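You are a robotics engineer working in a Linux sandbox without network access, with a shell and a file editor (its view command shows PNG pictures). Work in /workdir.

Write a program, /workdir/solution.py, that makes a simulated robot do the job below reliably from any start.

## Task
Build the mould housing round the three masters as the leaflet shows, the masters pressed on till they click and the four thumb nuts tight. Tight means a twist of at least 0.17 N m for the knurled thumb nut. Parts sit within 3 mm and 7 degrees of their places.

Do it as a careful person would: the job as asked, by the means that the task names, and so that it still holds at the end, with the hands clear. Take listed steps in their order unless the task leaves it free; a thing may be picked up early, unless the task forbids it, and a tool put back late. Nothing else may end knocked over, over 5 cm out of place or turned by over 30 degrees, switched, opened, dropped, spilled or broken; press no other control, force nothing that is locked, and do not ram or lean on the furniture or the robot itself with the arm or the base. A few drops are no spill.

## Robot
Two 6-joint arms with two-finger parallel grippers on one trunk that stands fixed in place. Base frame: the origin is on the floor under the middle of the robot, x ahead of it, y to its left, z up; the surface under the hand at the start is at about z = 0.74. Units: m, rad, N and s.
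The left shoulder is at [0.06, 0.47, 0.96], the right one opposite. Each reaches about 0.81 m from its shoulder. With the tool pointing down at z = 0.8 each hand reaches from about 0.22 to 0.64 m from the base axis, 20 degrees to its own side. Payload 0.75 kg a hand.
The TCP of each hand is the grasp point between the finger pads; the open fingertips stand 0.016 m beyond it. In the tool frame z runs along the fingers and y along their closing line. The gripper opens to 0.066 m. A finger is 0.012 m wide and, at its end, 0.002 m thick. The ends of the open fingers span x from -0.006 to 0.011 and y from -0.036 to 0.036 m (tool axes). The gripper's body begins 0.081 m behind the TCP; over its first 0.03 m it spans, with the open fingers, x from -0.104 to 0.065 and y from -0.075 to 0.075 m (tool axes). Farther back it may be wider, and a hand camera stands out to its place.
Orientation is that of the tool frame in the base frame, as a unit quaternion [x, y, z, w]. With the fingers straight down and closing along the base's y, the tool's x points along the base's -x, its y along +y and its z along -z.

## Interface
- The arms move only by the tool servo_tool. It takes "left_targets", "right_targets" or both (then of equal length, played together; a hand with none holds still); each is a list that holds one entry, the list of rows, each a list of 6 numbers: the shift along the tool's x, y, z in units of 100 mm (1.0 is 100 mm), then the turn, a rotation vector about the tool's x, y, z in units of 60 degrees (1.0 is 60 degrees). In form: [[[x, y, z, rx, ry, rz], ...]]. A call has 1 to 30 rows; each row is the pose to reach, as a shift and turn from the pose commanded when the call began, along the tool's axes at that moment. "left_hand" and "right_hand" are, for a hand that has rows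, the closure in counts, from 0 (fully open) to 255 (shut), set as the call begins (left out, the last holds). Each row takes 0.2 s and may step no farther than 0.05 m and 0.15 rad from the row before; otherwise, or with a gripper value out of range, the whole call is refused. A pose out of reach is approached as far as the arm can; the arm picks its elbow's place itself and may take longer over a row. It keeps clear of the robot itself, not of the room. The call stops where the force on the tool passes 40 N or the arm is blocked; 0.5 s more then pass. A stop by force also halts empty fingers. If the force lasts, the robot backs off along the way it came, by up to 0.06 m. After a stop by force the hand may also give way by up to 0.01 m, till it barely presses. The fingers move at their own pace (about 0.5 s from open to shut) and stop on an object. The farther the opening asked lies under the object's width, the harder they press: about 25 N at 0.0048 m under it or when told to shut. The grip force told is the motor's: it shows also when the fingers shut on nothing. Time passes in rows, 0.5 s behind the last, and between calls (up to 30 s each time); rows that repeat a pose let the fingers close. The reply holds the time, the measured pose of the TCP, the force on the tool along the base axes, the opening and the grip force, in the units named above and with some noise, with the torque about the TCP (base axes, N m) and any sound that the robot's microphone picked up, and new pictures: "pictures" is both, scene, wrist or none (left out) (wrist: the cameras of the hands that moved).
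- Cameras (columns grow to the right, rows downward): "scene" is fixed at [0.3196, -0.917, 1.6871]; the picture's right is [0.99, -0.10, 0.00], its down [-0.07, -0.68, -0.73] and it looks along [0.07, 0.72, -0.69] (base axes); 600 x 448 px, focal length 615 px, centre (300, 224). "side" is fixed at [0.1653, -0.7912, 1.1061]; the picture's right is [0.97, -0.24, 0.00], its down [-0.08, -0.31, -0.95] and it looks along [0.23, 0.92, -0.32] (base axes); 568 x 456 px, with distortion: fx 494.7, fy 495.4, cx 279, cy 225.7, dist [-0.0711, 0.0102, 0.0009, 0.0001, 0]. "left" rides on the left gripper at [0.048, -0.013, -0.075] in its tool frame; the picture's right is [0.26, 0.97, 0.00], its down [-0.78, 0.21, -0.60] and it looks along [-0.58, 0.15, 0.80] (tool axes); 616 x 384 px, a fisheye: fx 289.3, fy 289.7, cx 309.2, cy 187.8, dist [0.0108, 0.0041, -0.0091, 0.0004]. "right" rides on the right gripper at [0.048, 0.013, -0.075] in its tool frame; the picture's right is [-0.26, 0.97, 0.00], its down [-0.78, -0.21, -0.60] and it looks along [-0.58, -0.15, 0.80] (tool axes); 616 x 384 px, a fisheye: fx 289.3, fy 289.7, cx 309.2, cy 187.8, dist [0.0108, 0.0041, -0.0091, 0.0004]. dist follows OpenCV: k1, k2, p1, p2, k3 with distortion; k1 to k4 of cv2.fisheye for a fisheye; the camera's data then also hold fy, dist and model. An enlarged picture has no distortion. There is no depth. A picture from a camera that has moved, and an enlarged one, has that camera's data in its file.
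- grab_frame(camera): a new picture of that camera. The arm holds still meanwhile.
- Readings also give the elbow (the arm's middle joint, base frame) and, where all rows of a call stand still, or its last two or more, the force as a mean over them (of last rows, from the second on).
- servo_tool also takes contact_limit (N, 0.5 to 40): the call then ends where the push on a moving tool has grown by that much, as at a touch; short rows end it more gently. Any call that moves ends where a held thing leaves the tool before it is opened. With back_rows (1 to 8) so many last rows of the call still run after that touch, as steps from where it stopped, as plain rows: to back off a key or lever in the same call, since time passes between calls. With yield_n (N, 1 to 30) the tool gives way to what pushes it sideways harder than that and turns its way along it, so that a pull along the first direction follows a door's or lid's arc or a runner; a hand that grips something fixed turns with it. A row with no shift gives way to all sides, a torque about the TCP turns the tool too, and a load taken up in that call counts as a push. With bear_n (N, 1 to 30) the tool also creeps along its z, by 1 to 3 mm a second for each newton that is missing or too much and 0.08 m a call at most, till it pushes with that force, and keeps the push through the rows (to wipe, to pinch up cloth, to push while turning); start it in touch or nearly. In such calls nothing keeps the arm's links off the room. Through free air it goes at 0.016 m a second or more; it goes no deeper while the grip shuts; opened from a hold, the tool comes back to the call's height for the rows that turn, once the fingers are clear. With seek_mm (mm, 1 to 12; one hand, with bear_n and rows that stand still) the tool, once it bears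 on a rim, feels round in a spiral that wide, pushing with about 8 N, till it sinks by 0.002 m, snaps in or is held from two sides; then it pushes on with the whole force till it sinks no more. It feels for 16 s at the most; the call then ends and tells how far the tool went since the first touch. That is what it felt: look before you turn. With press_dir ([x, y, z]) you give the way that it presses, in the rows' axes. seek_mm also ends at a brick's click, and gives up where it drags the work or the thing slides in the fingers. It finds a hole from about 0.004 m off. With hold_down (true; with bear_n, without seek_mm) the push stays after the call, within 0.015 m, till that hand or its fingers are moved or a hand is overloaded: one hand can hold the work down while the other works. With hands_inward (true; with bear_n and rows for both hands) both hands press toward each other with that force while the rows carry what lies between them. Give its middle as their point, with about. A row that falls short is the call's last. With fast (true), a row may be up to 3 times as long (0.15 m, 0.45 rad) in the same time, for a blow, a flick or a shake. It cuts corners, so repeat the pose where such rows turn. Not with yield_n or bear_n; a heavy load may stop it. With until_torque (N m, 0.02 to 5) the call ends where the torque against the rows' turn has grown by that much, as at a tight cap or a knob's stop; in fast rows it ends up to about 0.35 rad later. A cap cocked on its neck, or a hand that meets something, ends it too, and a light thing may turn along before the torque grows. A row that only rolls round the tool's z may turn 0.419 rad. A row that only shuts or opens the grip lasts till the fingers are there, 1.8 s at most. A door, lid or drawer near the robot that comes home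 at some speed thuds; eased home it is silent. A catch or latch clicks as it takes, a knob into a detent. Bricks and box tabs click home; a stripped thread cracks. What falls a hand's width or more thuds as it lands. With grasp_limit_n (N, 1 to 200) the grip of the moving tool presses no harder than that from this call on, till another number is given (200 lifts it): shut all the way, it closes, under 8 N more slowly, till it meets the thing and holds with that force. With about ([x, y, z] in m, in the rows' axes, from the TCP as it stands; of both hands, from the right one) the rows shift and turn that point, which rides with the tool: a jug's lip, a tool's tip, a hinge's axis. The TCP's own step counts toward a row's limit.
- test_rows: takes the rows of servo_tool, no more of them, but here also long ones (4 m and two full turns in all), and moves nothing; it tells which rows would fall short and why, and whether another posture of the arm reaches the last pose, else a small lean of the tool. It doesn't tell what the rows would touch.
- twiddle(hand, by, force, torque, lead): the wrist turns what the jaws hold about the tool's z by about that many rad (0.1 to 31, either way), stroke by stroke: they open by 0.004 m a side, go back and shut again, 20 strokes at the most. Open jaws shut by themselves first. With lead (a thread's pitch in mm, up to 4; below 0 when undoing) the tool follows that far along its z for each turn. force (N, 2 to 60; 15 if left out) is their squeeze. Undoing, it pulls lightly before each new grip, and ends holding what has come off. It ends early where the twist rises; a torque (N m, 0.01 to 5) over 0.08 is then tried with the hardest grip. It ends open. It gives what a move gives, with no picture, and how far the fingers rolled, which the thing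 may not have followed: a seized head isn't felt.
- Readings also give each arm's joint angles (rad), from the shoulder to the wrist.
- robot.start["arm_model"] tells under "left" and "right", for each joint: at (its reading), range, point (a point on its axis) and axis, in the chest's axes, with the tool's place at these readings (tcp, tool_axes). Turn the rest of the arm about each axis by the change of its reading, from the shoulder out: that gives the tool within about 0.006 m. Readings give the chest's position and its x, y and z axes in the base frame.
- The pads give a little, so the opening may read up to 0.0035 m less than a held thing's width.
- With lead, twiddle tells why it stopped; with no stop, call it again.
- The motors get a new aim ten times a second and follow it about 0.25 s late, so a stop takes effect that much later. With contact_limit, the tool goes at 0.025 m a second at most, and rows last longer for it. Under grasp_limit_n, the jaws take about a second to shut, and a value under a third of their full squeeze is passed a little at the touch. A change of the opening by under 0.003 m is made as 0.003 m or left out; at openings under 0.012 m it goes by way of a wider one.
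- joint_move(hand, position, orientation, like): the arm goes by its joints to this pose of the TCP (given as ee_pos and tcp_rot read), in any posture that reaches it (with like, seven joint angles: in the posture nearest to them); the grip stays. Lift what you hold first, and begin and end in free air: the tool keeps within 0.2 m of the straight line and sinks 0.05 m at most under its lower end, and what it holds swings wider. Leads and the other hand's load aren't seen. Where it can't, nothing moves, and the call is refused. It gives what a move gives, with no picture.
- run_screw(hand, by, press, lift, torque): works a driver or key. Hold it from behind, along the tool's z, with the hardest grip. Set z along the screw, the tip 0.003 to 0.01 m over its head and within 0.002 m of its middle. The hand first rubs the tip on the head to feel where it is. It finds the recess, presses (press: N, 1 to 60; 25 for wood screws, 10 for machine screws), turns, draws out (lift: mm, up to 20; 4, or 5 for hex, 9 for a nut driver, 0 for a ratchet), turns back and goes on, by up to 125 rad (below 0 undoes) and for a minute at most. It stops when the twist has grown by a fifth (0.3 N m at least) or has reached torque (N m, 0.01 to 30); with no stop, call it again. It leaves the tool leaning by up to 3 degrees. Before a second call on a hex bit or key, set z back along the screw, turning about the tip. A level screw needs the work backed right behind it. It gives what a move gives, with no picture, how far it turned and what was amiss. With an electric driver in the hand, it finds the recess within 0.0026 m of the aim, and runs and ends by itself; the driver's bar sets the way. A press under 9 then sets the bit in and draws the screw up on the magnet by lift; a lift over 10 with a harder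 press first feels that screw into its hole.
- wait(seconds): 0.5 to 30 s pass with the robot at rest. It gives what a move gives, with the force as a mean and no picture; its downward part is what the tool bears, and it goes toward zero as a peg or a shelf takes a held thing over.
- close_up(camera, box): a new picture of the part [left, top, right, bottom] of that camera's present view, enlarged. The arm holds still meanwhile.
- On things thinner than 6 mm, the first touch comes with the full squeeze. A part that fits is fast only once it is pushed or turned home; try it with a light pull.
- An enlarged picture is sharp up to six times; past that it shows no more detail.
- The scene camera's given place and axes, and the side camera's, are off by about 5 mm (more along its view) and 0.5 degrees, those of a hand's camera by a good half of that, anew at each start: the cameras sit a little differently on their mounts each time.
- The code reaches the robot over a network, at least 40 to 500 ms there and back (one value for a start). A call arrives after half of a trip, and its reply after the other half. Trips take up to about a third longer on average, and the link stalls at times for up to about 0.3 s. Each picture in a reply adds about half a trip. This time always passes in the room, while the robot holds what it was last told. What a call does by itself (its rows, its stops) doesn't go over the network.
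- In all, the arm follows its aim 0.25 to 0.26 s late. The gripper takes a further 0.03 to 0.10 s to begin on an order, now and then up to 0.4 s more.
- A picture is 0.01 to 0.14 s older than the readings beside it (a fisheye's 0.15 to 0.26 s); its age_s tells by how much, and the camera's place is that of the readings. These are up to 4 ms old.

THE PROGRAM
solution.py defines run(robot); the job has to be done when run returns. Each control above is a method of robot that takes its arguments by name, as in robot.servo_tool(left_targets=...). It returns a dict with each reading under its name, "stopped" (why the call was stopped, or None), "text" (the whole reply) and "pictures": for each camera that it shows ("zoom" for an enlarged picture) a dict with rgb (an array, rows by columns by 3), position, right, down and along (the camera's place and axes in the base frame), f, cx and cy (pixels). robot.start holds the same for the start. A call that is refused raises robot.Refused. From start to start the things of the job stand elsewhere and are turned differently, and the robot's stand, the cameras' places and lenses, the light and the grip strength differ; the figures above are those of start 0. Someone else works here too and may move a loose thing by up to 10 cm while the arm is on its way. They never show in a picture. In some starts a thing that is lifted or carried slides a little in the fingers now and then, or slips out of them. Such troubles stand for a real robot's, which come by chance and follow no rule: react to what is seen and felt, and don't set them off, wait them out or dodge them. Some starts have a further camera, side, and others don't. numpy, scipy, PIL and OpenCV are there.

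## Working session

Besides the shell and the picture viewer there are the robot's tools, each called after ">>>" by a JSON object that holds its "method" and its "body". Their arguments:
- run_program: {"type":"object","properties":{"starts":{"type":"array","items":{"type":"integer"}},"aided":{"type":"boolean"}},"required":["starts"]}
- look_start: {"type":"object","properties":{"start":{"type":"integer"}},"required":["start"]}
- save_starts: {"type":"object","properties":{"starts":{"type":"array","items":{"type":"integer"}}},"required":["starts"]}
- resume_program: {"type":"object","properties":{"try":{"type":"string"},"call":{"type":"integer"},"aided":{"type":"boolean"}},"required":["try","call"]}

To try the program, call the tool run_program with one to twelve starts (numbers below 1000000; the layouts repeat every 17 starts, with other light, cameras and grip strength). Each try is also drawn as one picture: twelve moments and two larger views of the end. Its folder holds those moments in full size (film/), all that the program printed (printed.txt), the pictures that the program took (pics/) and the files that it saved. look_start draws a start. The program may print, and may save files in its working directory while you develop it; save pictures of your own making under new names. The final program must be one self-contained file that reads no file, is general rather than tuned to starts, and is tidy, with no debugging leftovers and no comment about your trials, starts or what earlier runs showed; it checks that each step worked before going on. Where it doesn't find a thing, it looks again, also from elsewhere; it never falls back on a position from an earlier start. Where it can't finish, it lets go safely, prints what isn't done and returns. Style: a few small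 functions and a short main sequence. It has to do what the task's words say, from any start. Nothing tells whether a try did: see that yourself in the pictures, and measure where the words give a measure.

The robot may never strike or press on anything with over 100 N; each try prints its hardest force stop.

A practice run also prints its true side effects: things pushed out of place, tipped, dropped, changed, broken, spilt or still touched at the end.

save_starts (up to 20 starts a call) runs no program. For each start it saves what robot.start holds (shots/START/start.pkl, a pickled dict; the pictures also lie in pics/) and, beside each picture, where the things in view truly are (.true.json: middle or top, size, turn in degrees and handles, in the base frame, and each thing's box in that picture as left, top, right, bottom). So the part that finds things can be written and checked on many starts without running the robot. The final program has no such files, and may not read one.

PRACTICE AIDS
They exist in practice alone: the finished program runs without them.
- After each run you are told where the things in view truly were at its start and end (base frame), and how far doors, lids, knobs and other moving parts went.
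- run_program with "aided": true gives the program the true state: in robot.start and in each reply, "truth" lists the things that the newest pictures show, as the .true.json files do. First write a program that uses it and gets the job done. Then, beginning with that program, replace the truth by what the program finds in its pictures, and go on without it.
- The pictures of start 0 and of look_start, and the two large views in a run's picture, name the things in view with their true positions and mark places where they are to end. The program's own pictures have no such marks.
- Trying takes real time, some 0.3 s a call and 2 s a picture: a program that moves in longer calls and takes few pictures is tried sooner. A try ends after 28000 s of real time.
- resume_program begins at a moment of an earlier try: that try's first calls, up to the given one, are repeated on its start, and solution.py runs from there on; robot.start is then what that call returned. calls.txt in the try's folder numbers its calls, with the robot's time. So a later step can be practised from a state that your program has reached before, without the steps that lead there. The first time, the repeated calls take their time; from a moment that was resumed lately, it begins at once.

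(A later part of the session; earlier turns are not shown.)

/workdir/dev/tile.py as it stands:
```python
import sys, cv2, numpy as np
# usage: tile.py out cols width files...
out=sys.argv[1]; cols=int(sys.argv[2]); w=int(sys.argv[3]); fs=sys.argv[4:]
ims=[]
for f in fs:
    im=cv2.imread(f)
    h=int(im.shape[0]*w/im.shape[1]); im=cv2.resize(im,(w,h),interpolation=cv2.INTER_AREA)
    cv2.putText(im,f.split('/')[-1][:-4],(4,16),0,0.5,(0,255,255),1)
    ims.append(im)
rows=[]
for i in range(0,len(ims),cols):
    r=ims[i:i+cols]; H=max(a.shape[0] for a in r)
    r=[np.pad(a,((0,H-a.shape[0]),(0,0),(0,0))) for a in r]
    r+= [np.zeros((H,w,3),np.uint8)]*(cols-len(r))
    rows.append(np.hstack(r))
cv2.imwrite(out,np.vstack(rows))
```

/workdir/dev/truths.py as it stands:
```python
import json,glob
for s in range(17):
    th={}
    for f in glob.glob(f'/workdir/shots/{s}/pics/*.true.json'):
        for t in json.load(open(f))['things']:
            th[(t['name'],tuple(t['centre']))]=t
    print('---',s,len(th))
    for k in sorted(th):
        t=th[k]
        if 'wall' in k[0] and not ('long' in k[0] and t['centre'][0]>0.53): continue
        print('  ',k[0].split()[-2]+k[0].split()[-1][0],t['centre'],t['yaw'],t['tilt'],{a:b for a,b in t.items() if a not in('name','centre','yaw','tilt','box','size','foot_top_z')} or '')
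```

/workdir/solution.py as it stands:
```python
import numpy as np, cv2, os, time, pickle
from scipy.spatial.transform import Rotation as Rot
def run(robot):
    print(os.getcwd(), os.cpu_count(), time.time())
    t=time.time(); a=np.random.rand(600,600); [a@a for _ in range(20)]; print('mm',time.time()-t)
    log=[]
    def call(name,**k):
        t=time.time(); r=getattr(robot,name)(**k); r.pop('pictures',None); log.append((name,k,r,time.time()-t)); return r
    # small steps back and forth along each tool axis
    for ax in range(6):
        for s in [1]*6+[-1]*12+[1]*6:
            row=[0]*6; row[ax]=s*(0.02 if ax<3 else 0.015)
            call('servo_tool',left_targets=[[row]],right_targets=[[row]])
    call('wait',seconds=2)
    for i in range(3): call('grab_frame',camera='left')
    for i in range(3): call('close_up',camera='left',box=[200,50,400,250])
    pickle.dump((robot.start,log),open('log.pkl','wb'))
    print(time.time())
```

View /workdir/out/j_left.png

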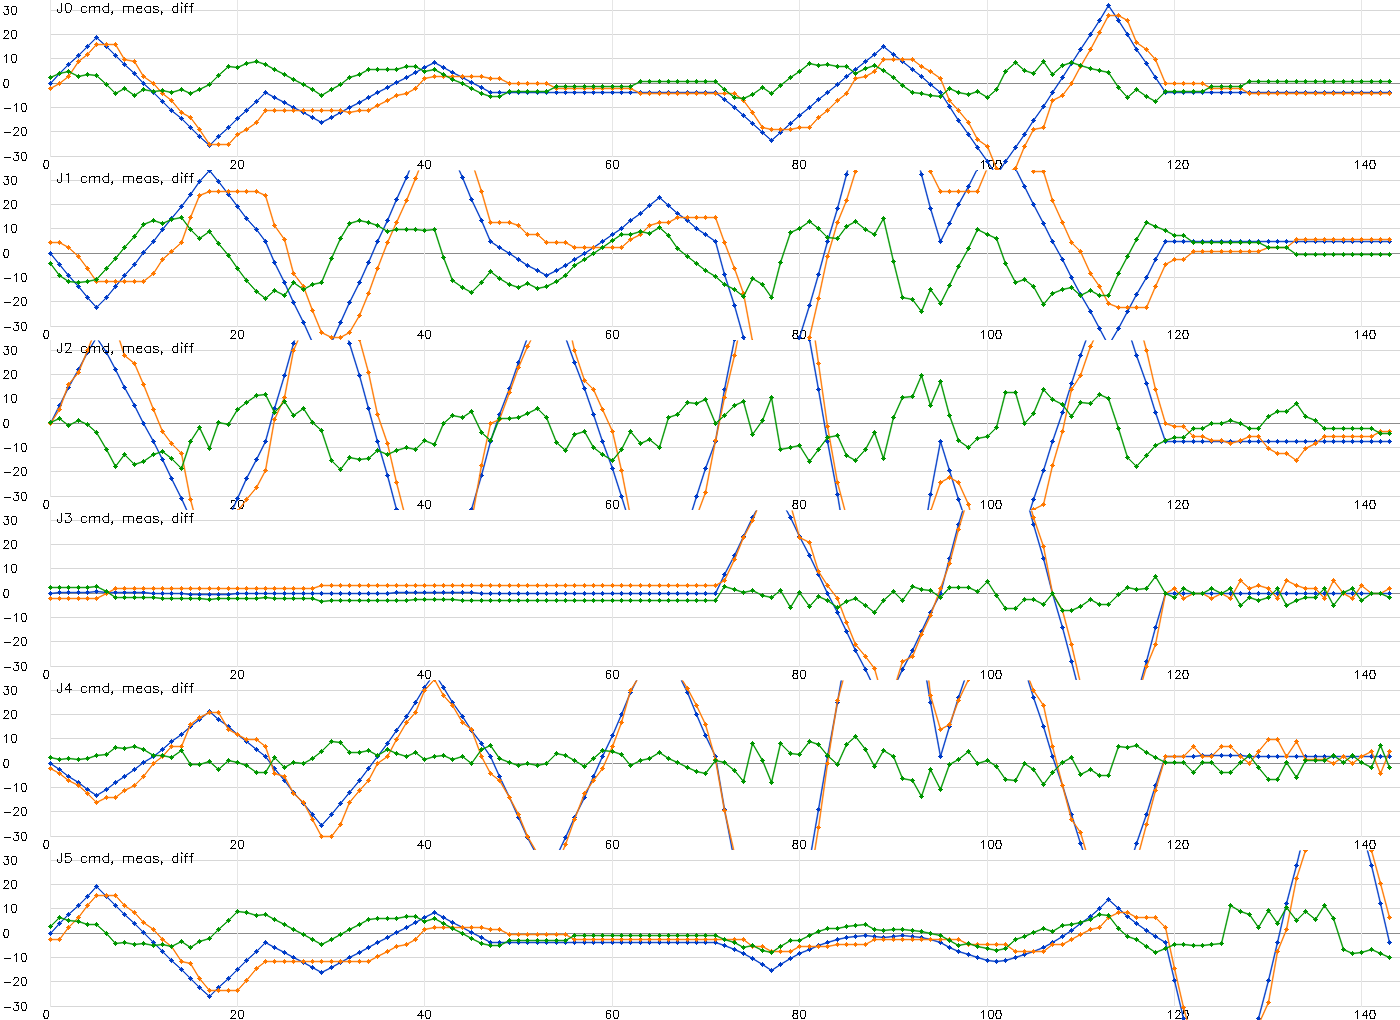

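```bash
cd /workdir; mkdir -p src exp
cat > src/a_math.py <<'E'
import numpy as np
import cv2
from scipy.spatial.transform import Rotation

MM = 0.001
DEG = np.pi / 180


# ---------------------------------------------------------------- rigid motions

def unit(v):
    v = np.asarray(v, float)
    return v / np.maximum(np.linalg.norm(v, axis=-1, keepdims=True), 1e-12)


def pose(p=(0, 0, 0), R=None):
    T = np.eye(4)
    T[:3, 3] = p
    if R is not None:
        T[:3, :3] = R
    return T


def shift(x=0.0, y=0.0, z=0.0):
    return pose((x, y, z))


def turn(vector):
    return pose(R=cv2.Rodrigues(np.asarray(vector, float).reshape(3, 1).copy())[0])


def rot_x(a):
    return turn((a, 0, 0))


def rot_y(a):
    return turn((0, a, 0))


def rot_z(a):
    return turn((0, 0, a))


def inv(T):
    return pose(-T[:3, :3].T @ T[:3, 3], T[:3, :3].T)


def apply(T, points):
    return np.asarray(points) @ T[:3, :3].T + T[:3, 3]


def to_vector(T):
    """Shift and rotation vector of a pose."""
    return np.r_[T[:3, 3], Rotation.from_matrix(T[:3, :3]).as_rotvec()]


def from_vector(v):
    return pose(v[:3], turn(v[3:])[:3, :3])


def wrap(a, period=2 * np.pi):
    return (a + period / 2) % period - period / 2


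def gap(A, B):
    """Distance and angle between two poses."""
    v = to_vector(inv(A) @ B)
    return np.linalg.norm(v[:3]), np.linalg.norm(v[3:])
E
cat > exp/arm0.py <<'E'
import pickle
J6=[0,1,3,4,5,6]
class Arm:
    def __init__(s,robot,name):
        s.robot=robot; s.name=name; s.sign=-1 if name=='left' else 1
        s.sh=np.array([0.06,-0.47*s.sign,0.96])
        s.r=robot.start; s.cmd=s.read()
    def read(s,r=None):
        r=r or s.r
        return pose(r[s.name+'_ee_pos'],Rotation.from_quat(r[s.name+'_tcp_rot']).as_matrix())
    def fk(s,q):
        return pose(s.sh)@rot_z(s.sign*q[0])@rot_y(q[1])@shift(.05955,0,.3)@rot_y(q[2])@rot_z(s.sign*q[3])@shift(0,0,.3)@rot_y(q[4])@rot_z(s.sign*q[5])@shift(0,0,.19975)
    def ik(s,T):
        W=T[:3,3]-.19975*T[:3,2]-s.sh
        L1=np.hypot(.05955,.3); al=np.arctan2(.05955,.3)
        c=(W@W-L1**2-.09)/(2*L1*.3)
        if c>0.985: return None
        e=np.arccos(c); q2=al+e
        q1=np.arctan2(np.hypot(W[0],W[1]),W[2])-np.arctan2(.3*np.sin(e),L1+.3*np.cos(e))-al
        az=np.arctan2(W[1],W[0])
        M=(rot_z(az)@rot_y(q1+q2))[:3,:3].T@T[:3,:3]
        a=np.arctan2(M[1,2],M[0,2]); b=np.arccos(M[2,2]); c=np.arctan2(M[2,1],-M[2,0])
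        q=np.array([s.sign*az,q1,q2,s.sign*a,b,s.sign*c])
        if q[1]>1.2 or abs(q[3])>2.5 or q[4]>2.15 or q[4]<0.15 or abs(q[5])>3.0: return None
        return q
    def rows(s,Ts,**k):
        for i in range(0,len(Ts),30):
            rows=[(to_vector(inv(s.cmd)@T)/([.1]*3+[np.pi/3]*3)).tolist() for T in Ts[i:i+30]]
            s.r=s.robot.servo_tool(**{s.name+'_targets':[rows]},**k)
            if s.r['stopped']: print('STOP',s.r['stopped'])
            s.cmd=Ts[i:i+30][-1]
        return s.r
    def go(s,T,**k):
        q0=s.ik(s.cmd); q1=s.ik(T)
        n=1
        while True:
            Ts=[s.fk(q0+(q1-q0)*i/n) for i in range(n+1)]
            g=np.array([gap(a,b) for a,b in zip(Ts,Ts[1:])]).max(0)
            if g[0]<.045 and g[1]<.14: break
            n+=1
        return s.rows(Ts[1:],**k)
def tool(p,yaw=0,tilt=0,az=0):
    """tool down, x along -base x turned by yaw; then leaned so that the fingers point toward azimuth az"""
    R=rot_z(az)@rot_y(-tilt)@rot_z(-az)@rot_z(yaw)@rot_y(np.pi)
    return pose(p)@R
E
cat > exp/collect.py <<'E'
def run(robot):
    rng=np.random.default_rng(1)
    arms={n:Arm(robot,n) for n in ('left','right')}
    fr=[t for t in robot.start['truth'] if 'frame' in t['name']]
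    wl=[t for t in robot.start['truth'] if 'wall' in t['name']]
    c=np.array([fr[0]['centre'][0]-.025,fr[0]['centre'][1]-.22,.76])
    log=[]
    park=lambda a: tool([.25,-a.sign*.42,1.0],yaw=0)
    for n,a in arms.items():
        o=arms['right' if n=='left' else 'left']
        o.go(park(o))
        cam=np.array([.048,.013*a.sign,-.075]); al=unit([-.58,-.15*a.sign,.8])
        az0=np.arctan2(*(c-a.sh)[[1,0]])
        Ts=[]
        while len(Ts)<N:
            T=tool([0,0,0],yaw=az0+rng.uniform(-2.8,2.8),tilt=rng.uniform(0,.9),az=az0+rng.uniform(-.8,.8))
            d=rng.uniform(.17,.3)
            v=T[:3,:3]@unit(al+[.15,0,.1])
            T[:3,3]=c-d*v-T[:3,:3]@cam
            q=a.ik(T)
            body=apply(T,[[x,y,z] for x in(-.11,.07) for y in (-.08,.08) for z in (-.07,-.12)]+[[0,0,.02]])
            if q is None or body[:,2].min()<.86 or v[2]>-.55 or body[:,0].max()>c[0]+.13: continue
            Ts.append((q[5],T))
        Ts.sort(key=lambda x:x[0])
        for _,T in Ts:
            r=a.go(T); r=a.rows([T],pictures='wrist')
            z=robot.close_up(camera=n,box=[170,10,450,290])
            log.append(dict(arm=n,cmd=T,r=r,zoom=z['pictures']['zoom']))
    for cam in ('scene','side'):
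        p=robot.start['pictures'][cam]
    pickle.dump((robot.start,log),open('log.pkl','wb'))
N=22
E
cat > build.sh <<'E'
#!/bin/bash
cat "$@" > /workdir/solution.py
python3 -m py_compile /workdir/solution.py && echo built
E
chmod +x build.sh; ./build.sh src/a_math.py exp/arm0.py exp/collect.py
```

```text
built
```

>>> {"method": "run_program", "body": {"starts": [0,2,10,5], "aided": true}}

```text
start 0: the program ran to its end; ended at 161 s after 135 calls; force stops 0; side effects: none; picture: runs/005_start0/film.png
truly, at the start (base frame, m): slotted corner post middle [0.373, 0.266, 0.775], turned -26.0 degrees; slotted corner post middle [0.422, 0.323, 0.775], turned -89.0 degrees; slotted corner post middle [0.337, 0.173, 0.775], turned -44.0 degrees; slotted corner post middle [0.256, 0.027, 0.752], turned 28.0 degrees; long acrylic wall middle [0.55, -0.185, 0.773], turned -90.0 degrees; long acrylic wall middle [0.495, -0.185, 0.773], turned -90.0 degrees; short acrylic wall middle [0.44, -0.185, 0.773], turned -90.0 degrees; short acrylic wall middle [0.385, -0.185, 0.773], turned -90.0 degrees; black clamp frame middle [0.51, 0.27, 0.766], turned -90.0 degrees; orange egg master middle [0.339, -0.024, 0.762], turned -140.0 degrees; purple crystal master middle [0.363, 0.125, 0.762], turned -96.0 degrees; red cone master middle [0.375, 0.028, 0.759], turned -31.0 degrees; knurled thumb nut middle [0.441, -0.086, 0.757], turned -24.0 degrees; knurled thumb nut middle [0.38, -0.097, 0.757], turned 117.0 degrees; knurled thumb nut middle [0.487, -0.296, 0.757], turned 159.0 degrees; knurled thumb nut middle [0.364, -0.339, 0.746], turned -122.0 degrees
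truly, at the end (base frame, m): slotted corner post middle [0.373, 0.266, 0.775], turned -26.0 degrees; slotted corner post middle [0.422, 0.323, 0.775], turned -89.0 degrees; slotted corner post middle [0.337, 0.173, 0.775], turned -44.0 degrees; slotted corner post middle [0.256, 0.027, 0.752], turned 28.0 degrees; long acrylic wall middle [0.55, -0.185, 0.773], turned -90.0 degrees; long acrylic wall middle [0.495, -0.185, 0.773], turned -90.0 degrees; short acrylic wall middle [0.44, -0.185, 0.773], turned -90.0 degrees; short acrylic wall middle [0.385, -0.185, 0.773], turned -90.0 degrees; black clamp frame middle [0.51, 0.27, 0.766], turned -90.0 degrees; orange egg master middle [0.339, -0.024, 0.762], turned -140.0 degrees; purple crystal master middle [0.363, 0.125, 0.762], turned -96.0 degrees; red cone master middle [0.375, 0.028, 0.759], turned -31.0 degrees; knurled thumb nut middle [0.441, -0.086, 0.757], turned -24.0 degrees; knurled thumb nut middle [0.38, -0.097, 0.757], turned 117.0 degrees; knurled thumb nut middle [0.487, -0.296, 0.757], turned 159.0 degrees; knurled thumb nut middle [0.364, -0.339, 0.746], turned -122.0 degrees

start 2: the program ran to its end; ended at 174 s after 135 calls; force stops 0; side effects: none; picture: runs/005_start2/film.png
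truly, at the start (base frame, m): slotted corner post middle [0.349, 0.282, 0.775], turned -162.0 degrees; slotted corner post middle [0.433, 0.38, 0.775], turned 40.0 degrees; slotted corner post middle [0.353, 0.373, 0.775], turned 99.0 degrees; slotted corner post middle [0.473, 0.277, 0.775], turned -123.0 degrees; long acrylic wall middle [0.6, -0.085, 0.773], turned -90.0 degrees; long acrylic wall middle [0.545, -0.085, 0.773], turned -90.0 degrees; short acrylic wall middle [0.49, -0.085, 0.773], turned -90.0 degrees; short acrylic wall middle [0.435, -0.085, 0.773], turned -90.0 degrees; black clamp frame middle [0.56, 0.37, 0.766], turned -90.0 degrees; orange egg master middle [0.406, 0.103, 0.762], turned -168.0 degrees; purple crystal master middle [0.385, 0.24, 0.769], turned -90.0 degrees; red cone master middle [0.412, 0.154, 0.759], turned 145.0 degrees; knurled thumb nut middle [0.634, 0.153, 0.757], turned 147.0 degrees; knurled thumb nut middle [0.327, -0.051, 0.751], turned -61.0 degrees; knurled thumb nut middle [0.457, -0.188, 0.757], turned -139.0 degrees; knurled thumb nut middle [0.571, -0.184, 0.757], turned -155.0 degrees
truly, at the end (base frame, m): slotted corner post middle [0.349, 0.282, 0.775], turned -162.0 degrees; slotted corner post middle [0.433, 0.38, 0.775], turned 40.0 degrees; slotted corner post middle [0.353, 0.373, 0.775], turned 99.0 degrees; slotted corner post middle [0.473, 0.277, 0.775], turned -123.0 degrees; long acrylic wall middle [0.6, -0.085, 0.773], turned -90.0 degrees; long acrylic wall middle [0.545, -0.085, 0.773], turned -90.0 degrees; short acrylic wall middle [0.49, -0.085, 0.773], turned -90.0 degrees; short acrylic wall middle [0.435, -0.085, 0.773], turned -90.0 degrees; black clamp frame middle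 [0.56, 0.37, 0.766], turned -90.0 degrees; orange egg master middle [0.406, 0.103, 0.762], turned -168.0 degrees; purple crystal master middle [0.385, 0.24, 0.769], turned -90.0 degrees; red cone master middle [0.412, 0.154, 0.759], turned 145.0 degrees; knurled thumb nut middle [0.634, 0.153, 0.757], turned 147.0 degrees; knurled thumb nut middle [0.327, -0.051, 0.751], turned -61.0 degrees; knurled thumb nut middle [0.457, -0.188, 0.757], turned -139.0 degrees; knurled thumb nut middle [0.571, -0.184, 0.757], turned -155.0 degrees

start 10: the program ran to its end; ended at 151 s after 134 calls; force stops 0; side effects: none; picture: runs/005_start10/film.png
truly, at the start (base frame, m): slotted corner post middle [0.429, 0.287, 0.775], turned 68.0 degrees; slotted corner post middle [0.365, 0.237, 0.764], turned 160.0 degrees; slotted corner post middle [0.429, 0.422, 0.775], turned 147.0 degrees; slotted corner post middle [0.463, 0.471, 0.752], turned -153.0 degrees; long acrylic wall middle [0.65, -0.135, 0.773], turned -90.0 degrees; long acrylic wall middle [0.595, -0.135, 0.773], turned -90.0 degrees; short acrylic wall middle [0.54, -0.135, 0.773], turned -90.0 degrees; short acrylic wall middle [0.485, -0.135, 0.773], turned -90.0 degrees; black clamp frame middle [0.61, 0.32, 0.766], turned -90.0 degrees; orange egg master middle [0.441, 0.027, 0.763], turned -76.0 degrees; purple crystal master middle [0.438, 0.085, 0.762], turned -78.0 degrees; red cone master middle [0.435, 0.13, 0.769], turned -90.0 degrees; knurled thumb nut middle [0.393, 0.001, 0.757], turned -31.0 degrees; knurled thumb nut middle [0.45, -0.098, 0.757], turned 81.0 degrees; knurled thumb nut middle [0.509, -0.295, 0.746], turned 7.0 degrees; knurled thumb nut middle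 [0.451, -0.222, 0.757], turned 158.0 degrees
truly, at the end (base frame, m): slotted corner post middle [0.429, 0.287, 0.775], turned 68.0 degrees; slotted corner post middle [0.365, 0.237, 0.764], turned 160.0 degrees; slotted corner post middle [0.429, 0.422, 0.775], turned 147.0 degrees; slotted corner post middle [0.463, 0.471, 0.752], turned -153.0 degrees; long acrylic wall middle [0.65, -0.135, 0.773], turned -90.0 degrees; long acrylic wall middle [0.595, -0.135, 0.773], turned -90.0 degrees; short acrylic wall middle [0.54, -0.135, 0.773], turned -90.0 degrees; short acrylic wall middle [0.485, -0.135, 0.773], turned -90.0 degrees; black clamp frame middle [0.61, 0.32, 0.766], turned -90.0 degrees; orange egg master middle [0.441, 0.027, 0.763], turned -76.0 degrees; purple crystal master middle [0.438, 0.085, 0.762], turned -78.0 degrees; red cone master middle [0.435, 0.13, 0.769], turned -90.0 degrees; knurled thumb nut middle [0.393, 0.001, 0.757], turned -31.0 degrees; knurled thumb nut middle [0.45, -0.098, 0.757], turned 81.0 degrees; knurled thumb nut middle [0.509, -0.295, 0.746], turned 7.0 degrees; knurled thumb nut middle [0.451, -0.222, 0.757], turned 158.0 degrees

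start 5: the program ran to its end; ended at 189 s after 135 calls; force stops 0; side effects: none; picture: runs/005_start5/film.png
truly, at the start (base frame, m): slotted corner post middle [0.367, 0.268, 0.775], turned 154.0 degrees; slotted corner post middle [0.292, 0.23, 0.775], turned 177.0 degrees; slotted corner post middle [0.311, 0.42, 0.752], turned -179.0 degrees; slotted corner post middle [0.304, 0.182, 0.775], turned -175.0 degrees; long acrylic wall middle [0.55, -0.185, 0.773], turned -90.0 degrees; long acrylic wall middle [0.495, -0.185, 0.773], turned -90.0 degrees; short acrylic wall middle [0.44, -0.185, 0.773], turned -90.0 degrees; short acrylic wall middle [0.385, -0.185, 0.773], turned -90.0 degrees; black clamp frame middle [0.51, 0.27, 0.766], turned -90.0 degrees; orange egg master middle [0.335, 0.02, 0.768], turned -90.0 degrees; purple crystal master middle [0.371, 0.137, 0.762], turned -35.0 degrees; red cone master middle [0.335, 0.08, 0.769], turned -90.0 degrees; knurled thumb nut middle [0.315, -0.022, 0.757], turned -150.0 degrees; knurled thumb nut middle [0.275, 0.06, 0.749], turned 131.0 degrees; knurled thumb nut middle [0.416, -0.287, 0.757], turned -134.0 degrees; knurled thumb nut middle [0.293, -0.321, 0.752], turned 179.0 degrees
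truly, at the end (base frame, m): slotted corner post middle [0.367, 0.268, 0.775], turned 154.0 degrees; slotted corner post middle [0.292, 0.23, 0.775], turned 177.0 degrees; slotted corner post middle [0.311, 0.42, 0.752], turned -179.0 degrees; slotted corner post middle [0.304, 0.182, 0.775], turned -175.0 degrees; long acrylic wall middle [0.55, -0.185, 0.773], turned -90.0 degrees; long acrylic wall middle [0.495, -0.185, 0.773], turned -90.0 degrees; short acrylic wall middle [0.44, -0.185, 0.773], turned -90.0 degrees; short acrylic wall middle [0.385, -0.185, 0.773], turned -90.0 degrees; black clamp frame middle [0.51, 0.27, 0.766], turned -90.0 degrees; orange egg master middle [0.335, 0.02, 0.768], turned -90.0 degrees; purple crystal master middle [0.371, 0.137, 0.762], turned -35.0 degrees; red cone master middle [0.335, 0.08, 0.769], turned -90.0 degrees; knurled thumb nut middle [0.315, -0.022, 0.757], turned -150.0 degrees; knurled thumb nut middle [0.275, 0.06, 0.749], turned 131.0 degrees; knurled thumb nut middle [0.416, -0.287, 0.757], turned -134.0 degrees; knurled thumb nut middle [0.293, -0.321, 0.752], turned 179.0 degrees
```

```bash
cd /workdir; ls -l --time-style=full-iso runs/005*/log.pkl runs/005*/solution.py; python3 dev/tile.py out/a.png 6 300 $(ls runs/005_start0/pics/*zoom.png | head -42 | awk 'NR%2==0')
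```

```text
-rw-r--r-- 1 agent agent 84560590 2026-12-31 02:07:36.803150102 +0000 runs/005_start0/log.pkl
-rw-r--r-- 1 agent agent     4869 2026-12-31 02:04:28.612438969 +0000 runs/005_start0/solution.py
-rw-r--r-- 1 agent agent 84560669 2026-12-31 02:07:21.227149532 +0000 runs/005_start10/log.pkl
-rw-r--r-- 1 agent agent     4869 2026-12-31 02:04:29.182430285 +0000 runs/005_start10/solution.py
-rw-r--r-- 1 agent agent 84560605 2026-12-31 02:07:33.126987851 +0000 runs/005_start2/log.pkl
-rw-r--r-- 1 agent agent     4869 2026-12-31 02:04:28.157925366 +0000 runs/005_start2/solution.py
-rw-r--r-- 1 agent agent 84560840 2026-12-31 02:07:47.159150480 +0000 runs/005_start5/log.pkl
-rw-r--r-- 1 agent agent     4869 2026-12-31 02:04:27.903581751 +0000 runs/005_start5/solution.py
```

```bash
cd /workdir; df -h . | tail -1; free -m
```

```text
/dev/vda        252G  2.0G   80G   3% /
               total        used        free      shared  buff/cache   available
Mem:            3984         341        3227          13         639        3643
Swap:              0           0           0
```

View /workdir/out/a.png

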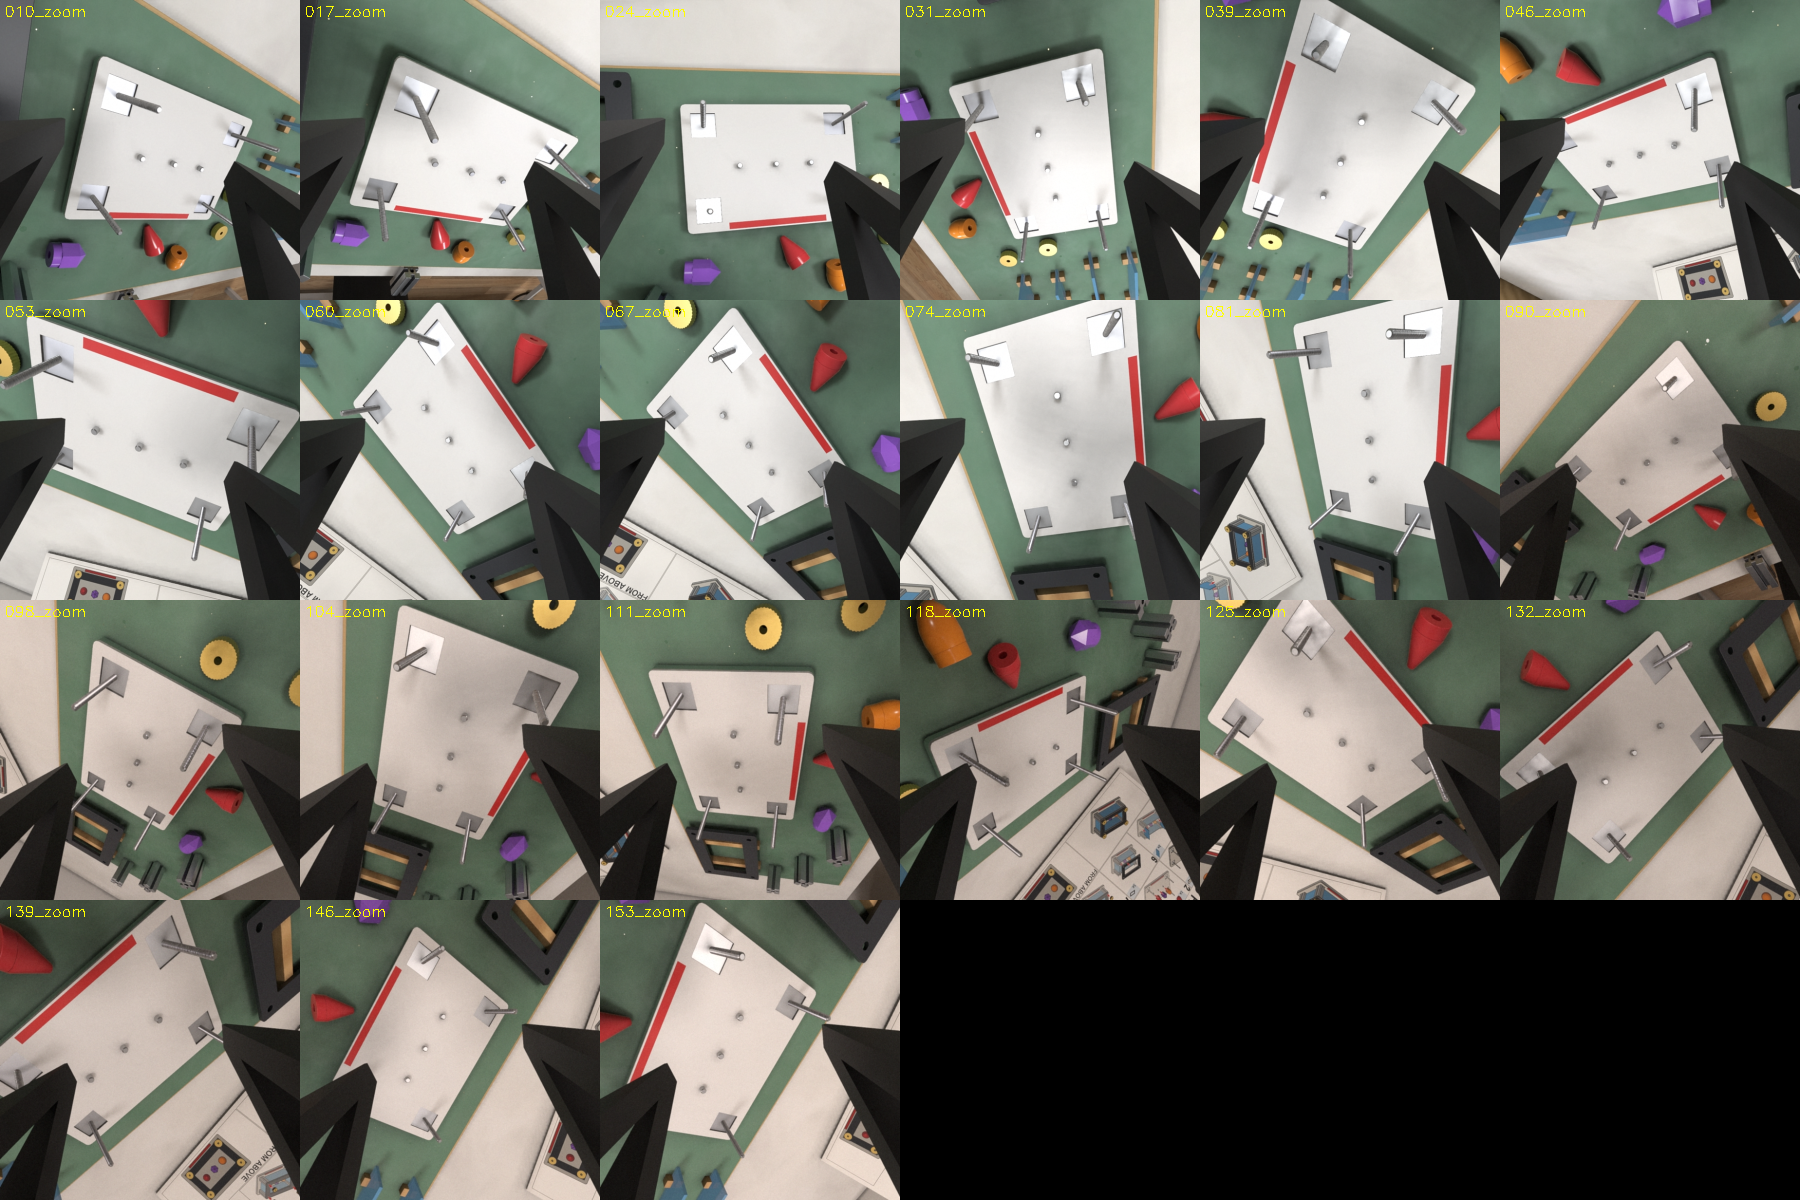

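```bash
cd /workdir; python3 - <<'E'
import cv2,numpy as np
a=[cv2.resize(cv2.imread(f'runs/005_start0/pics/{n}_zoom.png'),None,fx=1.5,fy=1.5,interpolation=cv2.INTER_CUBIC) for n in ('024','111')]
cv2.imwrite('out/a.png',np.hstack(a))
E
cat runs/005_start0/pics/024_zoom.json runs/005_start0/pics/111_zoom.json
```

```text
{"position": [0.4246, 0.1204, 1.0285], "right": [-0.0692, -0.9761, 0.2062], "down": [-0.9971, 0.0609, -0.0465], "along": [0.0328, -0.2088, -0.9774], "f": 506.0, "cx": 305.7, "cy": 402.1, "age_s": 0.199}{"position": [0.4177, -0.1415, 0.952], "right": [-0.9843, 0.1178, -0.1309], "down": [-0.0304, 0.6186, 0.7852], "along": [0.1736, 0.7769, -0.6053], "f": 506.0, "cx": 305.7, "cy": 402.1, "age_s": 0.163}
```

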